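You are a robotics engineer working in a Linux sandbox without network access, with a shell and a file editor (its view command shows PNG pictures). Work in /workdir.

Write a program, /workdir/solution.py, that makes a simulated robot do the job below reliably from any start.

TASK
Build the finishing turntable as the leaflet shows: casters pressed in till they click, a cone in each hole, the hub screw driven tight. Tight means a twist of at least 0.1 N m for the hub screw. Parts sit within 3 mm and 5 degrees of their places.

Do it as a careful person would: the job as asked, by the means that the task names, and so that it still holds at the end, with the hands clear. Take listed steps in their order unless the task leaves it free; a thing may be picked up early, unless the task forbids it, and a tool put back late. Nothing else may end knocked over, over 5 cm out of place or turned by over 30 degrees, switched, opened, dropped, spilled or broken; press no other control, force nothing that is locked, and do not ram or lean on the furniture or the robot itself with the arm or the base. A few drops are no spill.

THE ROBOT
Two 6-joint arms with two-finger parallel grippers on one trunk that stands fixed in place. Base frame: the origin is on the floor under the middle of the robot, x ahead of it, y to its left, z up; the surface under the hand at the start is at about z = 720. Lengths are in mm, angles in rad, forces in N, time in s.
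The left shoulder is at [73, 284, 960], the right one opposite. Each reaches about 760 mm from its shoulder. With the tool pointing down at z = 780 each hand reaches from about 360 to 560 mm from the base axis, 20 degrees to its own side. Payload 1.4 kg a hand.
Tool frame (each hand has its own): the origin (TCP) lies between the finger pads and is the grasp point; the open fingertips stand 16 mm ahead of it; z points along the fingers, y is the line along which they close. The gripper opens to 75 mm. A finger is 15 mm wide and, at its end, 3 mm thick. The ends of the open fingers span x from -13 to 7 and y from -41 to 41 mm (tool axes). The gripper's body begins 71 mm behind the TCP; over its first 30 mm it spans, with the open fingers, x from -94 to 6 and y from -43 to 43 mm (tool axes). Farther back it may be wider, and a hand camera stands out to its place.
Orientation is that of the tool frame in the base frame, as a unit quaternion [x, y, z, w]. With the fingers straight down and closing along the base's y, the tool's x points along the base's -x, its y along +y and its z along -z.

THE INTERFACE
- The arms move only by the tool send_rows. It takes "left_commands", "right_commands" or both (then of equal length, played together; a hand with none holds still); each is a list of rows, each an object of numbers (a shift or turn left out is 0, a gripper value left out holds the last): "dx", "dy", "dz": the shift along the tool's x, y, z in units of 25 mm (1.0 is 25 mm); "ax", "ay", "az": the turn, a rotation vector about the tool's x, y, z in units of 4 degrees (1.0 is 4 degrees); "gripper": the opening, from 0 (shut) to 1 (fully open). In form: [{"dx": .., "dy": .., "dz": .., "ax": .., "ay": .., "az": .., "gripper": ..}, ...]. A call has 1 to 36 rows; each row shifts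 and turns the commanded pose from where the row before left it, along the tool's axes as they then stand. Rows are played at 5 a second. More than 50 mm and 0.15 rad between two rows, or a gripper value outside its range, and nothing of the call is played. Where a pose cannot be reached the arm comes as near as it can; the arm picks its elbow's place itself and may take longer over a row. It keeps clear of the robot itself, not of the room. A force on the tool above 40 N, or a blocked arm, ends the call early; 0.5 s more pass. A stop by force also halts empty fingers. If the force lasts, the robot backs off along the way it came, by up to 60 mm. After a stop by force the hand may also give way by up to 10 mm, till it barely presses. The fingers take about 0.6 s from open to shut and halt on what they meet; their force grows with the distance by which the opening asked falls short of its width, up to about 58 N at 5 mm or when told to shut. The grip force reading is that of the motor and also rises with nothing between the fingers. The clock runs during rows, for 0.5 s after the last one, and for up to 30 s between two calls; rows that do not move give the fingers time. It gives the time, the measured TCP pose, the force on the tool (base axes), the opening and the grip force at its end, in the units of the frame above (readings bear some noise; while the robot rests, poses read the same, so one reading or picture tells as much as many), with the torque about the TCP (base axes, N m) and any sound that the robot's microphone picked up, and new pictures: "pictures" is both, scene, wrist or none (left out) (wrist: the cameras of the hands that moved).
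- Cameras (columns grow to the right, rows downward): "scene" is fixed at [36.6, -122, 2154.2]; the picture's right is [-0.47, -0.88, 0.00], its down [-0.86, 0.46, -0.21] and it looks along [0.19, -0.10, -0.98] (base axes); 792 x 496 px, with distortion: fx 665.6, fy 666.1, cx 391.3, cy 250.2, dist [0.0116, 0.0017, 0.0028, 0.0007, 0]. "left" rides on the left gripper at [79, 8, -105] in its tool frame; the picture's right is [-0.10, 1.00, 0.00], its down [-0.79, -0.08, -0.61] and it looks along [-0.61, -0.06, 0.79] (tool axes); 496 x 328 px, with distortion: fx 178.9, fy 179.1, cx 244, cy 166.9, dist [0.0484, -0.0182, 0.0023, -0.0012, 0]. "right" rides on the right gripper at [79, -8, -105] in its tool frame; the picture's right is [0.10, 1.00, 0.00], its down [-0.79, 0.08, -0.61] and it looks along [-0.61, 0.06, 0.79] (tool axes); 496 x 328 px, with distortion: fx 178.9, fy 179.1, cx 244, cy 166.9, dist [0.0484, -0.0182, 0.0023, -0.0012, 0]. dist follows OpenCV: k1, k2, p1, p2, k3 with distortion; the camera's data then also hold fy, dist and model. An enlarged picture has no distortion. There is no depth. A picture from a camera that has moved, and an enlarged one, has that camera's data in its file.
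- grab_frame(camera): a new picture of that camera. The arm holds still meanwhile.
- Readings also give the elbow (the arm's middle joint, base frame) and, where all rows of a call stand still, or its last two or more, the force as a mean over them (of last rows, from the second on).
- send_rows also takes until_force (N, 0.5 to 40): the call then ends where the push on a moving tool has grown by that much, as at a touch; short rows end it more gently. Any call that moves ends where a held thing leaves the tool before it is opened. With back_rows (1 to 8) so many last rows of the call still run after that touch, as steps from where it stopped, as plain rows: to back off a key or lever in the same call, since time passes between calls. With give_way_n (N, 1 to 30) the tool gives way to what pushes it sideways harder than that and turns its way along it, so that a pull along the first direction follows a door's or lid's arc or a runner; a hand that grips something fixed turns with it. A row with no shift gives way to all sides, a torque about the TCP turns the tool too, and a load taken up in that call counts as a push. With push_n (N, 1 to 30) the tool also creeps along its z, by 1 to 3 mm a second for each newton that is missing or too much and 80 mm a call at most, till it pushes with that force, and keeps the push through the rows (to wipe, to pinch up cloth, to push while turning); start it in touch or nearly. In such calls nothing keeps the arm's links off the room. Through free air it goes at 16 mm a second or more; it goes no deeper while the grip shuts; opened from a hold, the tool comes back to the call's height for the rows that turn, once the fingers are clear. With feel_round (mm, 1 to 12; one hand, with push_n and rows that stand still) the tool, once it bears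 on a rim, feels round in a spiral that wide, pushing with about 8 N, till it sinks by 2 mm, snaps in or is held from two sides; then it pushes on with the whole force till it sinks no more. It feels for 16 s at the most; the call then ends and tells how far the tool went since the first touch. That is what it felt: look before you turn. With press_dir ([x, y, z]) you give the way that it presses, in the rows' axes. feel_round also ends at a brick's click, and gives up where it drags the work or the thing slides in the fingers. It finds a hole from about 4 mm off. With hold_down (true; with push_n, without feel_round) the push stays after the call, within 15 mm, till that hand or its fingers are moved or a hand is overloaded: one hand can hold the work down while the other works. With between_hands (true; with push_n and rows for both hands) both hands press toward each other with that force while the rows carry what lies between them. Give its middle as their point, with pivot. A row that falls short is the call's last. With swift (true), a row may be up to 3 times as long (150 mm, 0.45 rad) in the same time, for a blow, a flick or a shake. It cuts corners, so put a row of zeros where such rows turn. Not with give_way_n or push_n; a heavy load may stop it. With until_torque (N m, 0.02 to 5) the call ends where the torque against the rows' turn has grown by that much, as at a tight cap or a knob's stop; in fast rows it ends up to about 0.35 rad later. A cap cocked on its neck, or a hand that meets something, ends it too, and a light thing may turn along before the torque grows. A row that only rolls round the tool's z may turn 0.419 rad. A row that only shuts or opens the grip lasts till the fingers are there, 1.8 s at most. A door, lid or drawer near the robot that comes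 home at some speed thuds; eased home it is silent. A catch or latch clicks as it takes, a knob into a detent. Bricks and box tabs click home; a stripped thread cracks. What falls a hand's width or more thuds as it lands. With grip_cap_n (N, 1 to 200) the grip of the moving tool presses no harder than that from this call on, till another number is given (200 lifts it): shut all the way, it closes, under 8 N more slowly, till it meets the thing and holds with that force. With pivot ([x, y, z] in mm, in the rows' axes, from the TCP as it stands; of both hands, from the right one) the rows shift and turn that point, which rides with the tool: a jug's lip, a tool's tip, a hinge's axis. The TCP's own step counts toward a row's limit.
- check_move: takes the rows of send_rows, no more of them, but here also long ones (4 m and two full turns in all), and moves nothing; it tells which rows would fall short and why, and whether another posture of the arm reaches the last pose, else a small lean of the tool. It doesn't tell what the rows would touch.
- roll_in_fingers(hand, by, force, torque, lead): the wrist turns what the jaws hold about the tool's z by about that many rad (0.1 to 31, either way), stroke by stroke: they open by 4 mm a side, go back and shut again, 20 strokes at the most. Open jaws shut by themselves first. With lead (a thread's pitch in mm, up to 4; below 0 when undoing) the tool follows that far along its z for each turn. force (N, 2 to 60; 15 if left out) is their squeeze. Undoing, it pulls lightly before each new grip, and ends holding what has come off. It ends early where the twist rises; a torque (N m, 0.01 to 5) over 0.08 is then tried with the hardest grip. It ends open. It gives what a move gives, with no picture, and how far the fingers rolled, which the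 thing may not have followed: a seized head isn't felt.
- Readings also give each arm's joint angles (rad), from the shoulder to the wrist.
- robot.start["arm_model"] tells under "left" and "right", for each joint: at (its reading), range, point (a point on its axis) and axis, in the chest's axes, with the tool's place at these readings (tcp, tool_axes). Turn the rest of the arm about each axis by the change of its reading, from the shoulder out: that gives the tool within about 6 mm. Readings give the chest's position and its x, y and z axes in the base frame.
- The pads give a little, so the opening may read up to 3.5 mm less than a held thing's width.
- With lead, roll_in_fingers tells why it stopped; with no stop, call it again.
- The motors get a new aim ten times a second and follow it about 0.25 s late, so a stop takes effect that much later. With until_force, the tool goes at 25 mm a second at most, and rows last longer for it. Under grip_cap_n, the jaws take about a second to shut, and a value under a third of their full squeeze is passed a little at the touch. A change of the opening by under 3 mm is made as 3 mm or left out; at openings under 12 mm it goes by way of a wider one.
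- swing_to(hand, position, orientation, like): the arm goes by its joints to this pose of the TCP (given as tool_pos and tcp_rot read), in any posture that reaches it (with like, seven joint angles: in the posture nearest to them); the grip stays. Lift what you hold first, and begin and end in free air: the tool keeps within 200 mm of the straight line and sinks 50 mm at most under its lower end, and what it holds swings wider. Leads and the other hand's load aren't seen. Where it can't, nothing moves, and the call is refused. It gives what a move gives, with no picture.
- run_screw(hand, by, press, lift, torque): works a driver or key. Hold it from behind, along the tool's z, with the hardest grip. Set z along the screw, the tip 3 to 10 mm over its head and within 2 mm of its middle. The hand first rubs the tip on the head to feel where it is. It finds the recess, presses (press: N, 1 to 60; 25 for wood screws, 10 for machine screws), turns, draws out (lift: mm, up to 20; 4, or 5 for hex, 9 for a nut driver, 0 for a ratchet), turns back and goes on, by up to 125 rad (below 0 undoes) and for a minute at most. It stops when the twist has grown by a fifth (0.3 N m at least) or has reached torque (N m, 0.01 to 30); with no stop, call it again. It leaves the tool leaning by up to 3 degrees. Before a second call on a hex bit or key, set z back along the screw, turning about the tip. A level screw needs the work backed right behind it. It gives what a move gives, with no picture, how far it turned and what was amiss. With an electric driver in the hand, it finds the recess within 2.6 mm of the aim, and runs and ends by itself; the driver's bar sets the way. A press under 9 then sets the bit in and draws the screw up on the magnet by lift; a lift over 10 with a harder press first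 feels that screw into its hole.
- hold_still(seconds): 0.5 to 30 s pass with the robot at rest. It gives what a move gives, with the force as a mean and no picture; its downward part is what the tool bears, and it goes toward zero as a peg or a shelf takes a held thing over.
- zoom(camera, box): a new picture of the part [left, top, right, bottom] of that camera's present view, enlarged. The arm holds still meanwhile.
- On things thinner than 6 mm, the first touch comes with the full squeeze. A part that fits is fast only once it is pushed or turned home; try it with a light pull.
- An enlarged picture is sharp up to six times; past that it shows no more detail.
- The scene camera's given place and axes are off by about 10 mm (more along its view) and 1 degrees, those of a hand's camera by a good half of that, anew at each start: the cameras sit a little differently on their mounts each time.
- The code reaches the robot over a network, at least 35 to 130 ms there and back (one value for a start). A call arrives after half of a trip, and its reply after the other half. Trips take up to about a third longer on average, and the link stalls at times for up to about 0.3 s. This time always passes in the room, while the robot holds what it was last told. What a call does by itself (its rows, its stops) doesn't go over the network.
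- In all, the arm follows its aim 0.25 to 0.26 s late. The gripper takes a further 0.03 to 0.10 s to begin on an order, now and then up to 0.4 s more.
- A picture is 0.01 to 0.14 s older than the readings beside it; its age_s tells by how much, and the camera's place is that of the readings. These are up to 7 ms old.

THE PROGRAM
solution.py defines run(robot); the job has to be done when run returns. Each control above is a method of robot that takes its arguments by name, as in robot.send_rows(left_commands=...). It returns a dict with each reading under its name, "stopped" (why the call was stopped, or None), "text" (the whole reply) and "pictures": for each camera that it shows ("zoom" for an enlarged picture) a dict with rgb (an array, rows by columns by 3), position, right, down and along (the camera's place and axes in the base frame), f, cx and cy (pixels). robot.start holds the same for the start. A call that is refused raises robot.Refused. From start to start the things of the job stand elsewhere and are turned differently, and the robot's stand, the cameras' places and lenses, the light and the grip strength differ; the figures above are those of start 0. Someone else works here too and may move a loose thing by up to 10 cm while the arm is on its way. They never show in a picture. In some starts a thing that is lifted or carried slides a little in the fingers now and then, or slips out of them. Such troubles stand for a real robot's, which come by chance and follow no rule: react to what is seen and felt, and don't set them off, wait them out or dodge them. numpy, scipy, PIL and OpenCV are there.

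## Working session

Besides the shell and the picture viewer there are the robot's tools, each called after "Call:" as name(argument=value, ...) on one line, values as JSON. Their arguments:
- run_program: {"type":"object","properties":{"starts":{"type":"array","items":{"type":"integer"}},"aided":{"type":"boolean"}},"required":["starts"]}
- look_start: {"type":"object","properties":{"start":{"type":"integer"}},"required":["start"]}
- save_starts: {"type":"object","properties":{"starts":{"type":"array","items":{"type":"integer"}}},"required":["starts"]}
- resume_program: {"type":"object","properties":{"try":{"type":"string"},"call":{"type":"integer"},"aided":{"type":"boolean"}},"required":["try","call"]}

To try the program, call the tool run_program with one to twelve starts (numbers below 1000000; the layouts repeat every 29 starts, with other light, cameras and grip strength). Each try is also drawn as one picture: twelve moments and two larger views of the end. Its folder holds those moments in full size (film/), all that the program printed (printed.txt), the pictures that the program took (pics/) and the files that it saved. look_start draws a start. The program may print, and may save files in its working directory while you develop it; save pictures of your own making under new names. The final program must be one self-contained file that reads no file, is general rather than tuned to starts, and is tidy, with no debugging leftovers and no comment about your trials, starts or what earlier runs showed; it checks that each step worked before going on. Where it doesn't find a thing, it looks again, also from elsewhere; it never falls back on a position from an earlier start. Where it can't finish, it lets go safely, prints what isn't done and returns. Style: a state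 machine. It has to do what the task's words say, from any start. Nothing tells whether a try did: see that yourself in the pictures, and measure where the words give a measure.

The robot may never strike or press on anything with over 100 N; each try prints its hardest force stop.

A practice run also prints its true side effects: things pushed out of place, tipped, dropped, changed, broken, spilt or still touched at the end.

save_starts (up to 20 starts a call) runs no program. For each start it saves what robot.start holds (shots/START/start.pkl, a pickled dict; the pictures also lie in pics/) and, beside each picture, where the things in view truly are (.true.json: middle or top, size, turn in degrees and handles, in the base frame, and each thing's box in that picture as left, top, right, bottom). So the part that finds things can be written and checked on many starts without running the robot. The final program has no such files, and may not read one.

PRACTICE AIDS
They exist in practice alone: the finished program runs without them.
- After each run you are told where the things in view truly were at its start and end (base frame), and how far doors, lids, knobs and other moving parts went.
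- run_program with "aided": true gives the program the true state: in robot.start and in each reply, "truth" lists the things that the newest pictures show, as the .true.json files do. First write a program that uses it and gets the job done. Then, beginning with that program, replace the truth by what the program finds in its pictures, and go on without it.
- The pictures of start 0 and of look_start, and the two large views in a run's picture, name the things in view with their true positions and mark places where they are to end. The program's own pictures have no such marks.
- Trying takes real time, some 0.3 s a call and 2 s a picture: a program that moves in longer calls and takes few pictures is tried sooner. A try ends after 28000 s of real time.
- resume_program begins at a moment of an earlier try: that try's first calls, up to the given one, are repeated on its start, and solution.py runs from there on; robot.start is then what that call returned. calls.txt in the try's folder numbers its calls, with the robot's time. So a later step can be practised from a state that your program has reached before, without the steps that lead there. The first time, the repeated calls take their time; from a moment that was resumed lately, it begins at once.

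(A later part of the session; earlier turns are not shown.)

```bash
cd /workdir && cat src/k_hand.py src/l_cell.py
```

```text
# ---------------------------------------------------------------- taking and placing parts

def heading_of(T):
    return np.degrees(np.arctan2(T[..., 1, 2], T[..., 0, 2]))


def spun(poses, angles):
    return (poses[..., None, :, :] @ turn(2, np.radians(angles))).reshape(-1, 4, 4)


def ways_round(pose):
    """Poses that look the same as a turned part's pose, and whose y is about level."""
    level = leaning(place(pose), heading_of(pose), tilt_of(pose))
    if not 12 < tilt_of(pose) < 168:
        return spun(level, np.arange(0, 360, 15))
    return spun(level, np.add.outer([0, 180], [-24, -12, 0, 12, 24]).ravel())


class Takings:
    """Ways to take a part: their costs, the part's poses in the fingers, the tool's poses, and the openings."""

    def __init__(self, costs, grasps, poses, openings):
        self.costs, self.grasps, self.poses, self.openings = costs, grasps, poses, openings

    def __getitem__(self, keep):
        return Takings(self.costs[keep], self.grasps[keep], self.poses[keep], self.openings[keep])

    def thinned(self):
        """The two best for each lean of the part in the fingers."""
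        alike = self.grasps[:, :3, 2] @ self.grasps[:, :3, 2].T > 0.999
        return self[(alike & (self.costs < self.costs[:, None])).sum(1) < 2]


class Transfer:
    """A way for an arm to move a part: how it is taken, the tool's pose at which it is set down,
    the seat that it goes into (None on the table), and the cost of it all."""

    def __init__(self, arm, cost, taking, setting, seat):
        self.arm, self.cost, self.setting, self.seat = arm, cost, setting, seat
        self.grasp, self.taking, self.opening = taking.grasps, taking.poses, taking.openings


class Hand(Pilot):
    """An arm that takes parts and sets them in."""

    PADS = np.array([[-1, 11, 0], [-1, 12.8, 1], [-3.5, 13, 2], [1.8, 13, 2]])
    FINGERTIPS = np.array([-1.0, 0.0, FINGERS.TIP])
    RELEASE, HOPELESS, HOVER, DROP = 9.0, 45.0, 6.0, 2.0

    def grasps(self, shape, pads=4, step=5):
        """A part's possible poses in the fingers, and the cost of the place on the pads (x, z, cost) that each uses."""
        pad, height, lean = grid(range(pads), shape.grips, np.arange(-180, 180, step)).T
        x, z, cost = self.PADS[pad.astype(int)].T
        return shift(x, 0, z) @ inverse(hand_pose(np.zeros(3), 0, lean)) @ shift(z=-height), cost

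    def ease(self, T, opening, skip=(), lift=30.0, short=0.0):
        """The cost of working at tool poses, or so much short of them: infinite out of reach, and high close to anything."""
        T = raised(T, short)
        cost = np.full(len(T), np.inf)
        likely = np.nonzero((T[:, 2, 2] < -0.45) & (abs(T[:, 2, 1]) < 0.5))[0]
        likely = likely[joint_room(joints_for(self.side, T[likely])) > -0.08]
        for some in np.array_split(likely, len(likely) // 800 + 1):
            q, fine = self.reaches(T[some], 0.05)
            fine &= self.reaches(raised(T[some], lift), 0.03)[1]
            if fine.any():
                q, some = q[fine], some[fine]
                gaps = self.gaps(q, opening, skip)
                slant = np.degrees(np.arccos(np.minimum(-T[some, 2, 2], 1)))
                cost[some] = (0.004 * (np.maximum(6 - gaps, 0) ** 2).sum(1) + 12 * np.maximum(0.8 - gaps.min(1), 0)
                              + (slant / 25) ** 2 * np.where(T[some, 2, 0] < 0, 1.3, 1) + 25 * T[some, 2, 1] ** 2
                              + self.awkwardness(q))
        return cost

    def ease_table(self, poses, grasps, opening, skip, lift=30.0, short=0.0):
        """The tool's poses and their costs for each grasp (rows) and each of a part's poses (columns)."""
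        T = poses @ inverse(grasps)[:, None]
        return T, self.ease(T.reshape(-1, 4, 4), opening, skip, lift, short).reshape(T.shape[:2])

    def takings(self, part):
        """The best way to take a part by each grasp that this hand can use."""
        grasps, pad_cost = self.grasps(part.shape)
        poses, openings = ways_round(part.pose), part.shape.width + np.array([14.0, 7.0])
        if part.shape is SLEEVE:
            poses = np.r_[poses, ways_round(part.pose @ shift(z=SLEEVE.height) @ turn(1, np.pi))]
        (T, wide), (_, narrow) = (self.ease_table(poses, grasps, opening, [part]) for opening in openings)
        costs = np.c_[wide, narrow + 2]
        which, column = np.divmod(costs.argmin(1), len(poses))
        takings = Takings(pad_cost + costs.min(1), grasps, T[np.arange(len(T)), column], openings[which])
        return takings[takings.costs < self.HOPELESS]

    def holding(self):
        """The present grasp as the only way to take the held part."""
        return Takings(np.zeros(1), self.held.pose[None], self.pose[None], np.array([self.opening]))

    def transfers(self, part, takings, goals, further=0.0, seat=None):
        """The best way, if there is one, to bring a part to one of the goal poses, each with a further cost."""
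        lift = seat.entry + 22 if seat else 30.0
        T, costs = self.ease_table(goals, takings.grasps, part.shape.width + self.RELEASE, [part], lift, self.DROP)
        totals = np.where(costs < self.HOPELESS, costs + takings.costs[:, None] + further, np.inf)
        if not np.isfinite(totals).any():
            return []
        row, column = np.unravel_index(totals.argmin(), totals.shape)
        return [Transfer(self, totals[row, column], takings[row], T[row, column], seat)]

    def rise(self, height, pace=40.0):
        self.follow(next(self.escapes(self.q, height, pace)))

    def hover(self, T, least, most, opening=None):
        """Travel to above a tool pose, as high within these bounds as the arm gets there."""
        q, fine = self.reaches(raised(T, np.linspace(least, most, 6)), 0.0)
        if not fine.any():
            raise NoWay(f"the {self.hand} arm doesn't reach far enough")
        self.travel(q[fine][-1], opening)

    def pinched(self, pose):
        """The point on the axis of a part (pose in the tool's axes) that lies between the pads."""
        return place(pose) + pose[:3, 2] * (pose[:3, 2] @ ([0, 0, 11] - place(pose)))

    def grip(self, part):
        """Shut the fingers on a part, which squares itself between them, and take up its weight."""
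        self.rest(3, 0)
        if abs(self.opening + 1.5 - part.shape.width) > 3:
            raise Trouble(f"the fingers shut to {self.opening} mm on the {part.shape.name}")
        pose = inverse(self.pose) @ part.pose
        middle = self.pinched(pose)
        squared = nudged(np.eye(4), np.r_[np.cross(pose[:3, 2], unit(pose[:3, 2] * [1, 0, 1])), 0, 0, 0])
        self.held = Thing(part.shape, shift(*middle * [1, 0, 1]) @ squared @ shift(*-middle) @ pose)
        self.scene.remove(part)
        self.send([self.order + self.bearing(self.q) / self.STIFFNESS])

    def has_lost(self):
        return bool(self.held) and self.opening < self.held.shape.width - 4.5

    def inspect(self):
        """Measure where the held part sits, as it may have slid or turned between the pads."""
        held = self.held
        if self.has_lost():
            raise Trouble(f"the {held.shape.name} has left the fingers")
        view = Arm.look(self, carry(self.pose, held.middle[None])[0], 0.65 * held.shape.extent + 14)
        pad, axis = self.pinched(held.pose), held.pose[:3, 2]
        prior = spread_matrix((1, 2, 10), 1e3, view.tool[:3, :3] @ np.c_[np.cross([0, 1, 0], axis), [0, 1, 0], axis]) \
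            + spread_matrix(1e3, (1.5, 0.7, 1.0), view.tool[:3, :3])
        fit = fit_pose(held.shape, view.tool @ held.pose, [view], prior, (2.5, 1.5, 1.0, 0.6))
        if fit.support < 0.6:
            x, z, lean = grid(np.arange(-6, 6.1, 1.0), np.arange(-6, 6.1, 1.0), np.arange(-12, 13, 4)).T
            poses = view.tool @ shift(x + pad[0], 0, z + pad[2]) @ turn(1, np.radians(lean)) @ shift(*-pad * [1, 0, 1]) @ held.pose
            start = poses[edge_score(held.shape.edges(view, fit.pose), poses, view, 0.8).argmax()]
            slid = fit_pose(held.shape, start, [view], prior, (1.5, 1.0, 0.6))
            fit = slid if slid.support > fit.support + 0.1 else fit
        held.pose = inverse(view.tool) @ fit.pose
        return fit.support

    @property
    def foot(self):
        return place(self.pose @ self.held.pose)

    def upright_at(self, goal):
        """The tool pose, turned as little as can be, at which the held part has the goal's place and axis."""
        part = self.pose @ self.held.pose
        return placed(nudged(part, np.r_[np.cross(part[:3, 2], goal[:3, 2]), 0, 0, 0]), place(goal)) @ inverse(self.held.pose)

    def approach(self, goal):
        """Come to about where the shoulder alone will sink the held thing, upright, to the goal, unless it is there."""
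        point = place(self.held.pose)
        way = self.sinking(point)[0]
        T = shift(*-self.HOVER * way) @ self.upright_at(goal)
        step = step_between(self.pose @ shift(*point), T @ shift(*point))
        if length(step[:3]) > 0.05 or abs(step[5]) > 6 or length(step[3:] + way * step[5]) > 5:
            self.move(T, 12)

    def aim(self, goal, tolerance=0.45):
        """Hover just where the shoulder alone will sink the held thing's foot to the goal."""
        point = place(self.held.pose)
        self.approach(goal)
        self.steer(place(goal) - self.HOVER * self.sinking(point)[0], point, (4.0, tolerance, tolerance))

    def sink_to(self, height, beyond=0.0, rows=4):
        self.sink(place(self.held.pose), self.foot[2] - height, beyond, rows)

    def peck(self, rim):
        """Lower the held part onto a hole's rim at that height and press lightly; gives how deep it has sunk."""
        self.sink_to(rim, 0.022, 6)
        if 1.2 < rim - self.foot[2] < 5:
            self.creep(np.eye(6)[self.LIFT] * 0.012, 2)
        return rim - self.foot[2]

    def touch_at(self, height):
        """Correct the held part's depth in front of the camera, given the height at which its foot stands."""
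        sight = self.foot - place(self.pose @ inverse(self.calibration.tool_in_camera(self.hand)))
        change = np.clip((height - self.foot[2]) / min(unit(sight)[2], -0.3), -5, 5) * unit(sight)
        self.held.pose = inverse(self.pose) @ shift(*change) @ self.pose @ self.held.pose

    def lower_into(self, goal):
        """Lower the held part, whose foot has found its hole, to the goal's depth; tells whether it got there."""
        for _ in range(2):
            self.move(self.upright_at(placed(goal, [*self.foot[:2], goal[2, 3] - 3])), 6)
            if self.foot[2] < goal[2, 3] + 4:
                return True
            self.relax()
        return False

    def let_go(self, opening):
        """Hand the held thing's weight over and open without stirring it; gives the thing as it was left."""
        thing, self.held = Thing(self.held.shape, self.pose @ self.held.pose), None
        self.relax()
        self.rest(3, opening)
        return thing
# ---------------------------------------------------------------- the robot at its table

class Cell:
    """Both arms and all that they know of the table."""

    STATIONS = ((300, 380, -3), (420, 300, 8), (500, 380, 20), (500, 130, 20), (390, 80, 13), (300, 150, -2))
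    STATION_HEIGHT, TILES = 1005, ((28, 0, 244, 143), (244, 0, 460, 143))
    HOLED = (BASE, PLATTER, CASTER_TRAY, CONE_TRAY)
    MOUNTED = TABLE + 35

    def __init__(self, robot):
        start = robot.start
        self.scene = Scene()
        self.calibration = Calibration({hand: inverse(read_pose(start, hand)) @ picture_pose(start["pictures"][hand])
                                        for hand in SIDES})
        self.arms = {hand: Hand(robot, hand, self.calibration, self.scene) for hand in SIDES}
        self.survey = []

    def other(self, arm):
        return self.arms["left" if arm.hand == "right" else "right"]

    def make_way(self, arm):
        """Park the other arm unless it holds something, and tell the scene where to reckon with the arms."""
        other = self.other(arm)
        if not other.held:
            arm.note_place(arm.q)
            other.park()
        arm.note_place(arm.parked)
        other.note_place(other.q if other.held else other.parked)

    def view_of(self, arm, target, distance, radius, opening=None, **wishes):
        """A picture of a point from a well-chosen place, or None if the arm has none."""
        self.make_way(arm)
        for q in islice(arm.viewpoints(target, distance, **wishes), 4):
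            try:
                arm.travel(q, opening)
            except NoWay:
                continue
            return arm.look(target, radius)
        return None

    def sight(self, target, distance, radius, **wishes):
        """A picture of a point by the nearest empty hand that gets one."""
        arms = sorted((arm for arm in self.arms.values() if not arm.held), key=lambda arm: length(target - shoulder(arm.side)))
        for arm, eased_wishes in [(arm, more) for more in ({}, {"margin": 12}) for arm in arms]:
            view = self.view_of(arm, target, distance, radius, **{**wishes, **eased_wishes})
            if view:
                return view
        raise Trouble(f"no camera gets a sight of {target.round()}")

    # ------------------------------------------------------------ the first look round

    def sweep(self, height):
        """Pictures of the whole table from high above it."""
        views = []
        for arm in self.arms.values():
            self.make_way(arm)
            for x, y, pitch in self.STATIONS:
                pose = hand_pose([x, y * arm.side, self.STATION_HEIGHT + height], 0, pitch)
                arm.follow(arm.between(arm.q, joints_for(arm.side, pose)), arm.FULL_OPENING)
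                views += [arm.picture(tile) for tile in self.TILES]
            arm.follow(arm.between(arm.q, arm.parked))
        return views

    def calibrate(self, views):
        """Learn the arms' errors from the plates that these views show, and place those plates in the scene."""
        calibration = self.calibration
        self.survey += views
        for view in views:
            calibration.locate(view)
            holes = find_holes(view, TABLE + 18)
            for plate in self.HOLED:
                fit = find_plate(plate, view, holes, TABLE)
                if fit:
                    calibration.add(view, plate, fit)
        calibration.solve()
        for view in self.survey:
            calibration.locate(view)
        for plate, spot in calibration.latest.items():
            self.scene.set_fixture(plate, calibration.spots[spot])

    def place_fixtures(self):
        """Find the trays and the driver in the survey, and map what else stands about."""
        scene = self.scene
        for tray in (CASTER_TRAY, CONE_TRAY, HUB_TRAY):
            if tray not in self.calibration.latest:
                scene.fixtures.pop(tray, None)
                fit = find_outline(tray, self.survey, scene.covered(scene.fixtures.values(), 4), TABLE, range(0, 180, 5))
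                if fit and fit.support > 0.35:
                    scene.set_fixture(tray, fit.pose)
        for shape, pose in zip((BLOCK, DRIVER), find_driver(self.survey) or ()):
            scene.set_fixture(shape, pose)
        scene.map_clutter(self.survey)

    def study_base(self):
        """Look at the base with both hands from several sides, which ties the arms to each other."""
        for arm in self.arms.values():
            views = []
            for slant, opening in ((30, 42), (30, 20), (45, 68), (10, 75)):
                target = self.scene.fixtures[BASE].middle
                view = self.view_of(arm, target, 320, 125, opening, slant=slant, unlike=views, margin=60)
                views += [view] if view else []
            self.calibration.find_fingers(arm.hand, views)
            self.calibrate(views)

    # ------------------------------------------------------------ keeping up with things

    def level_of(self, plate):
        return self.MOUNTED if self.scene.fixtures[plate].pose[2, 3] > (TABLE + self.MOUNTED) / 2 else TABLE

    def place_plate(self, plate, pose):
        """Note a plate's pose; the base stays under a mounted platter."""
        self.scene.set_fixture(plate, pose)
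        if self.level_of(plate) == self.MOUNTED:
            self.scene.set_fixture(BASE, placed(self.scene.fixtures[BASE].pose, [*place(pose)[:2], TABLE]))

    def fit_plate(self, plate, view, span, spin=6, pose=None):
        """A plate's fit in a view, up to a span (mm) from a pose or from where it was. The base may have spun that
        far (degrees), and the platter by any angle."""
        pose = self.scene.fixtures[plate].pose if pose is None else pose
        seats = [seat for seat in self.scene.fitted if seat.plate is plate]
        view = view.without([hull for arm in self.arms.values() if arm.held and arm.hand != view.hand
                             for hull in arm.held.shape.hulls(arm.pose @ arm.held.pose) + FINGERS.hulls(arm.pose, arm.opening)])

        def fitted(shape, start, view):
            level = leaning([*place(start)[:2], self.level_of(plate)], np.degrees(np.arctan2(start[1, 0], start[0, 0])), 0)
            return fit_pose(shape, start, [view], spread_matrix((0.5, 0.5, 3), (3, 3, 2)), (2.5, 1.5, 1.0, 0.6), level)

        if plate is PLATTER:
            bare = view.without_yellow()
            filled = [any(np.allclose(seat.foot[:2], hole) for seat in seats) for hole in PLATTER.holes]
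            start = turn_platter(view, fitted(PLATTER_RIM, next(likely_poses(PLATTER_RIM, bare, pose, span, 0)), bare).pose, filled)
        else:
            start = next(likely_poses(Laden(plate, seats), view, pose, span, spin))
        return fitted(Laden(plate, seats), start, view)

    def track(self, plate, view, span=5.0, spin=6):
        """Follow a plate in a view; tells whether it was there."""
        fit = self.fit_plate(plate, view, span, spin)
        if fit.support > 0.5:
            self.place_plate(plate, fit.pose)
        return fit.support > 0.5

    def relate_platter(self, arm, height):
        """Place the base by how the other hand sees it lie to the held platter, which rests that high above it."""
        own = arm.pose @ arm.held.pose
        view = self.other(arm).look(place(own) - [0, 0, 20], 130)
        base = self.fit_plate(BASE, view, 6)
        view = view.without(FINGERS.hulls(arm.pose, arm.opening) + PLATTER.hulls(own)[1:])
        seen = fit_pose(PLATTER, placed(own, [*place(own)[:2], base.pose[2, 3] + height]), [view],
                        spread_matrix((0.5, 0.5, 3), (5, 5, 0.2)), (7.0, 4.0, 2.5, 1.5, 1.0))
        if min(base.support, seen.support) > 0.35:
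            self.place_plate(BASE, shift(*place(own) - place(seen.pose)) @ base.pose)

    def search_plate(self, plate, view):
        """A plate's best fit in a view, however far it has been moved."""
        shape, spin = (PLATTER_RIM, 0) if plate is PLATTER else (plate, 36)
        starts = islice(likely_poses(shape, view, self.scene.fixtures[plate].pose, 130, spin, 22), 5)
        return max((self.fit_plate(plate, view, 6, 6, start) for start in starts), key=lambda fit: fit.support * min(fit.in_sight, 0.6))

    def refind(self, plate):
        """Look for a plate that is no longer where it was."""
        views = []
        for _ in range(3):
            views.append(self.sight(self.scene.fixtures[plate].middle, 330, 230, slant=15, unlike=views, apart=25, margin=50))
            fit = self.search_plate(plate, views[-1])
            if fit.support > 0.5 and fit.in_sight > 0.4:
                return self.place_plate(plate, fit.pose)
        raise Trouble(f"the {plate.name} isn't to be seen near its last place")

    def refind_driver(self):
        views = []
        for _ in range(2):
            views.append(self.sight(self.scene.fixtures[BLOCK].middle, 380, 230, slant=40, unlike=views, margin=70,
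                                    skip=[self.scene.fixtures[BLOCK], self.scene.fixtures[DRIVER]]))
        for shape, pose in zip((BLOCK, DRIVER), find_driver(views) or ()):
            self.scene.set_fixture(shape, pose)

    def notice(self, views, wanted, near, radius):
        """Find the loose parts that views show round a point, in place of those known there."""
        scene = self.scene
        found = find_parts(scene, [Evidence(view, scene) for view in views], wanted, near, radius)
        scene.loose = [part for part in scene.loose if length((part.middle - near)[:2]) > 0.7 * radius
                       and all(new.distance(part.middle[None])[0] > 5 for new in found)]
        scene.loose += [Thing(part.shape, part.pose, part.agreement) for part in found]

    def follow_part(self, arm, part):
        """Fit a part anew in a picture by the hand that is about to take it."""
        if part.shape is PLATTER:
            there = self.track(PLATTER, arm.look(part.middle, 110), 8)
        else:
            pose = relocate(self.scene, part, arm.look(part.middle, 0.65 * part.shape.extent + 14))
            there = pose is not None
            part.pose = pose if there else part.pose
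        if not there:
            raise Trouble(f"the {part.shape.name} isn't under the hand")

    def are_filled(self, seats):
        """For some seats of one plate: whether pictures from two sides show a part in its place in each."""
        plate, single, wide, sights = seats[0].plate, len(seats) == 1, [], []
        for _ in range(2):
            middle = np.mean([seat.middle for seat in seats], 0)
            wide.append(self.sight(middle, 190 if single else 270, 120, slant=32, unlike=wide, apart=50, skip=seats))
            if not self.track(plate, wide[-1], 8, 12):
                self.refind(plate)
                raise Trouble(f"the {plate.name} had moved")
            view = self.arms[wide[-1].hand].look(seats[0].middle, 36) if single else wide[-1]
            sights.append([view.from_frame(seat.pose) for seat in seats])
        return [seat.is_filled(views) for seat, views in zip(seats, zip(*sights))]
```

```bash
cd /workdir && cat src/m_plan.py; sed -n 1,290p src/n_job.py
```

```text
# ---------------------------------------------------------------- planning

EASY, WORTH_A_DETOUR, SETTING_DOWN, DEAD_END = 7.0, 16.0, 6.0, 200.0
Push = namedtuple("Push", "cost arm pose")


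def cheapest(options):
    return min(options, key=lambda option: option.cost, default=None)


def plan_move(cell, part, takings, seats, impatience):
    """The best next move for a part, given some arms' ways to take it: into one of the seats, the far
    ones first, or onto the table as a step toward them, which costs so much more. None if there is no such move."""
    takings = {arm: ways for arm, ways in takings.items() if len(ways.costs)}
    if not takings:
        return None
    origin = shoulder(min(takings, key=lambda arm: takings[arm].costs.min()).side)
    least, moves = min(ways.costs.min() for ways in takings.values()), []
    for rank, seat in enumerate(sorted(seats, key=lambda seat: -length(seat.middle - origin))):
        for arm, ways in takings.items():
            moves += arm.transfers(part, ways, ways_round(seat.pose), 0.5 * rank, seat)
        if moves and cheapest(moves).cost < least + EASY:
            break
    if not moves or cheapest(moves).cost > least + WORTH_A_DETOUR + impatience:
        moves += detours(cell, part, takings, seats, impatience)
    return cheapest(moves)


def detours(cell, part, takings, seats, impatience=0.0):
    """Each arm's best way to set a part down on the table, with a view to the moves that must follow."""
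    shape = part.shape
    spots = cell.scene.free_spots(part, (part.middle + seats[0].middle) / 2, 6)
    if not len(spots):
        return []
    spot, heading, tilt = grid(range(len(spots)), range(0, 360, 30), shape.stages).T
    rests = leaning(np.c_[spots[spot], np.zeros(len(spot))], heading, tilt) @ shift(z=-shape.middle[0, 2])
    rests[:, 2, 3] += TABLE - shape.hulls(rests)[0][..., 2].min(1)
    rests, goals = spun(rests, [0, 180]), np.concatenate([ways_round(seat.pose)[::2] for seat in seats[::2]])
    tables = []
    for arm in cell.arms.values():
        grasps, pad_cost = arm.grasps(shape, 2, 10)
        there = arm.ease_table(rests, grasps, shape.width + 14, [part])[1].reshape(len(grasps), -1, 2).min(2)
        tables.append((there, pad_cost, arm.ease_table(goals, grasps, shape.width + arm.RELEASE, [part])[1].min(1)))
    there, pad_cost, home = (np.concatenate(column) for column in zip(*tables))
    stop = SETTING_DOWN + 3.0 * (tilt == 0) * (shape in (CONE, CASTER))
    further = np.full(len(tilt), DEAD_END)
    for _ in range(3):
        onward = np.minimum(home, (there + further).min(1))
        further = np.minimum(stop + (there + (pad_cost + onward)[:, None]).min(0), DEAD_END)
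    return [move for arm, ways in takings.items() for move in arm.transfers(part, ways.thinned(), rests, np.repeat(further, 2) + impatience)]


def plan_shedding(cell, arm):
    """A way to bring the held part down to the table anyhow, as near to one of its rests as the hand allows."""
    part = Thing(arm.held.shape, arm.pose @ arm.held.pose)
    spots = np.r_[cell.scene.free_spots(part, part.middle, 8), [part.middle[:2]]]
    spot, yaw, pitch = grid(range(len(spots)), range(0, 360, 30), range(-40, 56, 4)).T
    T = hand_pose(np.c_[spots[spot], np.zeros(len(spot))], yaw, pitch)
    fingers, opening = FINGERS.spheres(arm.opening), part.shape.width + arm.RELEASE
    T[:, 2, 3] = TABLE + 1 - np.minimum(arm.held.shape.hulls(T @ arm.held.pose)[0][..., 2].min(1),
                                        (carry(T, fingers[:, :3])[..., 2] - fingers[:, 3]).min(1))
    costs = arm.ease(T, opening) + abs(tilt_of(T @ arm.held.pose)[:, None] - part.shape.stages).min(1)
    return Transfer(arm, costs.min(), arm.holding()[0], T[costs.argmin()], None)


def plan_push(arm, point):
    """The best pose for pressing down on a point with the shut fingertips."""
    yaw, pitch = grid(np.arange(0, 360, 15), np.arange(-10, 31, 5)).T
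    T = hand_pose(point, yaw, pitch) @ shift(*-arm.FINGERTIPS)
    cost = arm.ease(raised(T, 6), 0) + (pitch / 8) ** 2 + 0.5 * length(joints_for(arm.side, T) - arm.q)
    return Push(cost.min(), arm, T[cost.argmin()])


def driver_cost(arm, T, opening, strain=0.0):
    """The cost of tool poses for working with the driver, which may be pressed down with a force (N)."""
    q, fine = arm.reaches(T, 0.02)
    cost = np.full(len(T), np.inf)
    if fine.any():
        q = q[fine]
        pressed = q + arm.jacobian(q, [0, 0, 0])[..., 5] * -1e-3 * strain / arm.STIFFNESS
        gaps = np.minimum(arm.clearance(q, opening), arm.clearance(pressed, opening))
        cost[fine] = arm.awkwardness(q) + np.where(gaps > 2, 0.04 * np.maximum(15 - gaps, 0) ** 2, np.inf)
    return cost


def plan_driving(arm, takings, top):
    """The best way to stand the driver on the screw's top, given some ways to take it."""
    T = spun(placed(np.eye(4), top), np.arange(0, 360, 10)) @ inverse(takings.grasps)[:, None]
    flat = T.reshape(-1, 4, 4)
    costs = driver_cost(arm, flat, DRIVER.width, 20.0) + np.where(arm.reaches(raised(flat, 30), 0.0)[1], 0, np.inf)
    costs = costs.reshape(T.shape[:2]) + takings.costs[:, None]
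    if not np.isfinite(costs).any():
        return []
    row, column = np.unravel_index(costs.argmin(), costs.shape)
    return [Transfer(arm, costs[row, column], takings[row], T[row, column], None)]


def driver_takings(arm, driver):
    """Ways to take the driver by its body from the side and to draw it out of its block."""
    height, pitch, heading = grid(DRIVER.grips, range(40, 76, 5), range(0, 360, 90)).T
    grasps = inverse(shift(z=height) @ hand_pose(np.zeros(3), heading, pitch) @ shift(z=-2))
    T = driver.pose @ inverse(grasps)
    costs = driver_cost(arm, T, 60) + ((pitch - 55) / 15) ** 2 + 3 * (heading % 180 > 0)
    for other in (raised(T, DRIVER.DRAW), T @ shift(z=-DRIVER.APPROACH)):
        q, fine = arm.reaches(other, 0.0)
        costs += np.where(fine, 0.5 * arm.awkwardness(q), np.inf)
    return Takings(costs, grasps, T, np.full(len(T), arm.FULL_OPENING))[np.isfinite(costs)]
# ---------------------------------------------------------------- the job, as a state machine

class State(Enum):
    SURVEY = auto()
    CHOOSE = auto()
    SEARCH = auto()
    EXAMINE = auto()
    TAKE = auto()
    CARRY = auto()
    SET_DOWN = auto()
    INSERT = auto()
    CLICK = auto()
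    CHECK = auto()
    REVIEW = auto()
    FETCH_DRIVER = auto()
    SEAT_BIT = auto()
    DRIVE = auto()
    RETURN_DRIVER = auto()
    FINISH = auto()
    RECOVER = auto()
    GIVE_UP = auto()
    DONE = auto()


def leaflet(scene):
    """All seats, in the leaflet's order."""
    return ([Seat(scene, CASTER, BASE, (*hole, 11), 10, 10) for hole in BASE.holes]
            + [Seat(scene, SLEEVE, BASE, (0, 0, 21), 46), Seat(scene, PLATTER, BASE, (0, 0, 35), 32)]
            + [Seat(scene, CONE, PLATTER, (*hole, 4), 8, 8) for hole in PLATTER.holes]
            + [Seat(scene, WASHER, PLATTER, (0, 0, 28.4), 3.6), Seat(scene, SCREW, PLATTER, (0, 0, 28), 9.4, 9.4)])


class Job:
    """Each state is a method of the same name that does one step, checks it, and gives the next state.
    Trouble in any of them leads to RECOVER."""

    PECKS = np.array([[(0, 0), (0, 0), (0, 0), (1, 0), (-1, 0), (0, 1), (0, -1)],
                      [(0, 0), (0, 0), (2, 0), (-2, 0), (1, 1), (-1, -1), (0, 0)],
                      [(0, 0), (1, -1), (-1, 1), (0, 2), (0, -2), (3, 0), (-3, 0)]])
    ABOVE_ALL = TABLE + 96
    THREAD = 6.6
    MOST_TROUBLES, MOST_STATES, MOST_SETBACKS, MOST_SECONDS = 45, 500, 6, 6000

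    def __init__(self, robot):
        self.robot, self.cell = robot, Cell(robot)
        self.scene = self.cell.scene
        self.steps, self.filled = leaflet(self.scene), []
        self.cones, (self.washer, self.screw) = self.steps[-8:-2], self.steps[-2:]
        self.arm = self.part = self.move = self.unchecked = self.driver_home = None
        self.places, self.setbacks = [], []
        self.states = self.troubles = self.sweeps = self.searches = self.attempts = self.detours = self.drives = self.reviews_due = 0
        self.tight = self.quitting = False
        self.driven = 0.0

    def run(self, state=State.SURVEY):
        while state is not State.DONE:
            self.states += 1
            state = self.step(State.GIVE_UP if self.is_spent() and not self.quitting else state)
        missing = [f"{count} {shape.name}(s) not fitted" for shape, count in Counter(seat.shape for seat in self.free).items()]
        missing += ["the hub screw isn't tight"] * (not self.tight)
        missing += ["the driver isn't back in its block"] * (self.driver_home is not None)
        print("Not done: " + "; ".join(missing) if missing else "The turntable is built.")

    def step(self, state):
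        try:
            return getattr(self, state.name.lower())()
        except (Trouble, self.robot.Refused, ValueError, IndexError) as trouble:
            print(f"{state.name}: {trouble}")
            self.troubles += 1
            if self.troubles > self.MOST_TROUBLES + 12:
                return State.DONE
            if state in (State.EXAMINE, State.TAKE):
                self.setbacks.append(self.part.middle)
            if state in (State.TAKE, State.INSERT, State.SET_DOWN, State.FETCH_DRIVER, State.DRIVE):
                self.arm.shunned.append(self.arm.q)
            return State.RECOVER

    def is_spent(self):
        seconds = max(arm.reply["time_s"] for arm in self.cell.arms.values())
        return self.troubles > self.MOST_TROUBLES or self.states > self.MOST_STATES or seconds > self.MOST_SECONDS

    @property
    def free(self):
        return [seat for seat in self.steps if seat not in self.filled]

    @property
    def seats(self):
        """The free seats of the leaflet's present step."""
        return [seat for seat in self.free if seat.shape is self.free[0].shape]

    @property
    def wanted(self):
        return Counter(seat.shape for seat in self.free if seat.shape is not PLATTER)

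    def use(self, arm):
        self.arm = arm
        self.cell.make_way(arm)
        return arm

    def setbacks_at(self, part):
        return sum(length(part.middle - place) < 20 for place in self.setbacks)

    def fill(self, seat):
        """Count a seat as filled, and make a fresh start for the next one."""
        self.filled += [seat] * (seat not in self.filled)
        self.scene.fitted += [seat] * (seat not in self.scene.fitted and seat.shape is not PLATTER)
        self.searches = self.detours = 0
        for arm in self.cell.arms.values():
            arm.shunned = []

    def unfill(self, seat):
        """Count the part at a seat as a loose one again."""
        print(f"the {seat.shape.name} doesn't sit in its place")
        self.filled = [other for other in self.filled if other is not seat]
        self.scene.fitted.remove(seat)
        self.part = Thing(seat.shape, seat.pose, 2.0)
        self.scene.loose.append(self.part)

    def notice(self, views, near, radius):
        """Find the loose parts round a point. A cone that stands in one of the mounted platter's holes isn't loose."""
        self.cell.notice(views, self.wanted, near, radius)
        if self.cell.level_of(PLATTER) == TABLE:
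            return
        for part in [part for part in self.scene.loose if part.shape is CONE and tilt_of(part.pose) < 6]:
            foot = place(inverse(self.scene.fixtures[PLATTER].pose) @ part.pose)
            if abs(length(foot[:2]) - length(PLATTER.holes[0])) < 4 and abs(foot[2] - self.cones[0].foot[2]) < 3.5:
                self.scene.loose.remove(part)
                for seat in self.cones:
                    if length(seat.middle - part.middle) < 8:
                        self.fill(seat)

    # ------------------------------------------------------------ finding parts

    def survey(self):
        cell = self.cell
        if self.sweeps == 3:
            return State.GIVE_UP
        self.sweeps += 1
        for arm in cell.arms.values():
            arm.swing(arm.parked)
        cell.calibrate(cell.sweep(15 * (self.sweeps - 1)))
        cell.place_fixtures()
        if any(shape not in self.scene.fixtures for shape in (BASE, PLATTER, DRIVER)):
            return State.SURVEY
        cell.study_base()
        cell.place_fixtures()
        cell.notice(cell.survey, self.wanted, np.array([200.0, -130.0, TABLE]), 720)
        cell.survey = None
        return State.CHOOSE

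    def choose(self):
        things = [*self.scene.loose, *self.scene.fixtures.values()] if self.free else []
        parts = [part for part in things if part.shape is self.free[0].shape and self.setbacks_at(part) < self.MOST_SETBACKS]
        if self.reviews_due and not any(part.shape is CONE for part in parts):
            return State.REVIEW
        if not self.free:
            return State.FINISH if self.tight else State.FETCH_DRIVER
        if not parts:
            return State.GIVE_UP if self.free[0].shape is PLATTER else State.SEARCH

        def difficulty(part):
            nearest = min((length(other.middle - part.middle) for other in self.scene.loose if other is not part), default=99)
            return 3 * self.setbacks_at(part) + (tilt_of(part.pose) > 20) + (nearest < 50) - part.agreement

        self.part = min(parts, key=difficulty)
        return State.EXAMINE

    def search(self):
        """Look closely at the next place where a missing part may lie: first where one was lost, then all over."""
        if not self.places:
            if self.searches == 2:
                return State.GIVE_UP
            self.searches += 1
            rows = [grid([x], np.arange(-640, 480, 170)[::way] + 60 * self.searches - 60, [TABLE])
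                    for x, way in ((280, 1), (450, -1), (620, 1))]
            self.places = [place for place in np.concatenate(rows) if self.scene.has_room_near(place)]
        target = self.places.pop(0)
        views = [self.cell.sight(target, 290, 170, slant=10 + 12 * (self.searches // 2))]
        views += [self.cell.arms[views[0].hand].look(spot, 80) for spot in target + grid([-60, 60], [-60, 60], [0])]
        self.notice(views, target, 150)
        return State.CHOOSE

    def examine(self):
        """Look closely at the chosen part and its neighbours, and plan its move. One view will do for a part that
        stands upright where it was expected."""
        cell, part, views, filled = self.cell, self.part, [], len(self.filled)
        if part.shape is PLATTER:
            if not cell.track(PLATTER, cell.sight(part.middle, 280, 130, slant=15), 10):
                cell.refind(PLATTER)
        else:
            for slant in (28, 12):
                views.append(cell.sight(part.middle, 170, 55, slant=slant, unlike=views, apart=30, skip=[part, *self.scene.loose]))
                if tilt_of(part.pose) < 5 or len(views) == 2:
                    self.notice(views, part.middle, 60)
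                    found = min((other for other in self.scene.loose if other.shape is part.shape),
                                key=lambda other: length(other.middle - part.middle), default=None)
                    gap = length(found.middle - part.middle) if found else np.inf
                    if gap < 5 and tilt_of(found.pose) < 3 and found.agreement > 0.4:
                        break
            if len(self.filled) > filled:
                return State.CHOOSE
            if gap > 30:
                self.setbacks += [part.middle] * 2
                self.places.insert(0, part.middle * [1, 1, 0] + [0, 0, TABLE])
                return State.SEARCH
            self.part = part = found
        self.move = plan_move(cell, part, {arm: arm.takings(part) for arm in cell.arms.values()}, self.seats, 5 * self.detours)
        if self.move is None or self.move.cost > DEAD_END:
            raise Trouble(f"no hand can move the {part.shape.name} at {part.middle.round()}")
        return State.TAKE

    # ------------------------------------------------------------ moving parts

    def take(self):
        arm, part, move = self.use(self.move.arm), self.part, self.move
        if part.shape is not PLATTER:
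            part.pose = move.taking @ move.grasp
        offset = place(move.taking @ shift(*arm.FINGERTIPS)) - part.middle
        arm.hover(move.taking, 30, 40, move.opening)
        self.cell.follow_part(arm, part)
        arm.move(placed(move.taking, part.middle + offset + [0, 0, 3]) @ shift(*-arm.FINGERTIPS), 15)
        self.cell.follow_part(arm, part)
        arm.steer(part.middle + offset, arm.FINGERTIPS, (0.9, 0.8, 1.2))
        if length(place(arm.pose @ shift(*arm.FINGERTIPS)) - part.middle - offset) > 4.5:
            raise Trouble(f"the fingers don't get round the {part.shape.name}")
        arm.grip(part)
        self.attempts = 0
        arm.rise(30, 25)
        return State.CARRY

    def carry(self):
        """Bring the held part over a free seat, or over a free spot of the table, as suits the way it is held."""
        cell, arm = self.cell, self.use(self.arm)
        arm.inspect()
        part, ways = Thing(arm.held.shape, arm.pose @ arm.held.pose), {arm: arm.holding()}
        if self.attempts < len(self.PECKS) and not self.quitting:
            self.move = plan_move(cell, part, ways, self.seats, 5 * self.detours + 4)
        else:
            self.move = cheapest(detours(cell, part, ways, self.seats))
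        self.move = self.move or plan_shedding(cell, arm)
        seat = self.move.seat
        if seat is None:
            arm.hover(self.move.setting, 30, 50)
            return State.SET_DOWN
        planned, plate = seat.middle, self.scene.fixtures[seat.plate]
        arm.hover(self.move.setting, seat.entry + 22, max(seat.entry + 22, self.ABOVE_ALL - seat.pose[2, 3]))
        if part.shape is PLATTER:
            view = cell.sight(plate.middle, 320, 130, slant=58, skip=[plate])
            there = cell.fit_plate(BASE, view, 8).support > 0.4
        else:
            view = arm.look(plate.middle, 130)
            there = cell.track(seat.plate, view, 10, 12)
        if not there:
            self.use(arm).park()
            cell.refind(seat.plate)
            return State.CARRY
        if part.shape is CONE and len(self.seats) > 1 and cone_votes(view, seat.pose) > 0.6:
            self.fill(seat)
            return State.CARRY
        return State.INSERT if length(seat.middle - planned) < 14 else State.CARRY

    def set_down(self):
        arm = self.arm
        goal = self.move.setting @ arm.held.pose
        arm.approach(goal)
        arm.sink_to(goal[2, 3] - 3)
        self.part = arm.let_go(arm.held.shape.width + arm.RELEASE)
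        self.detours += 1
        if self.part.shape is PLATTER:
            self.cell.place_plate(PLATTER, self.part.pose)
        else:
            self.part.agreement = 2.0
            self.scene.loose.append(self.part)
        arm.rise(30, 25)
        return State.GIVE_UP if self.quitting else State.CHOOSE

    def insert(self):
        """Aim by sight, feel for the hole, and lower the part into it. Each touch beside the hole tells the rim's
        true height, and so sharpens the aim; a shallow seat is touched beside the hole on purpose."""
        arm, seat = self.arm, self.move.seat
        pecks = self.PECKS[self.attempts] * (2.2 if seat.shape in (PLATTER, WASHER) else 1.3)
        pecks = np.r_[[(0, 6)], pecks] if seat.entry < 6 else pecks
        across = unit(arm.pose[:3, 1] * [1, 1, 0])
        offsets = pecks @ [np.cross(across, [0, 0, 1]), across]
        self.attempts += 1
        arm.sounds, touch = [], None
        arm.approach(shift(*offsets[0]) @ seat.mouth)
        arm.inspect()
        for offset in offsets:
            if not self.follow_seat(seat):
```

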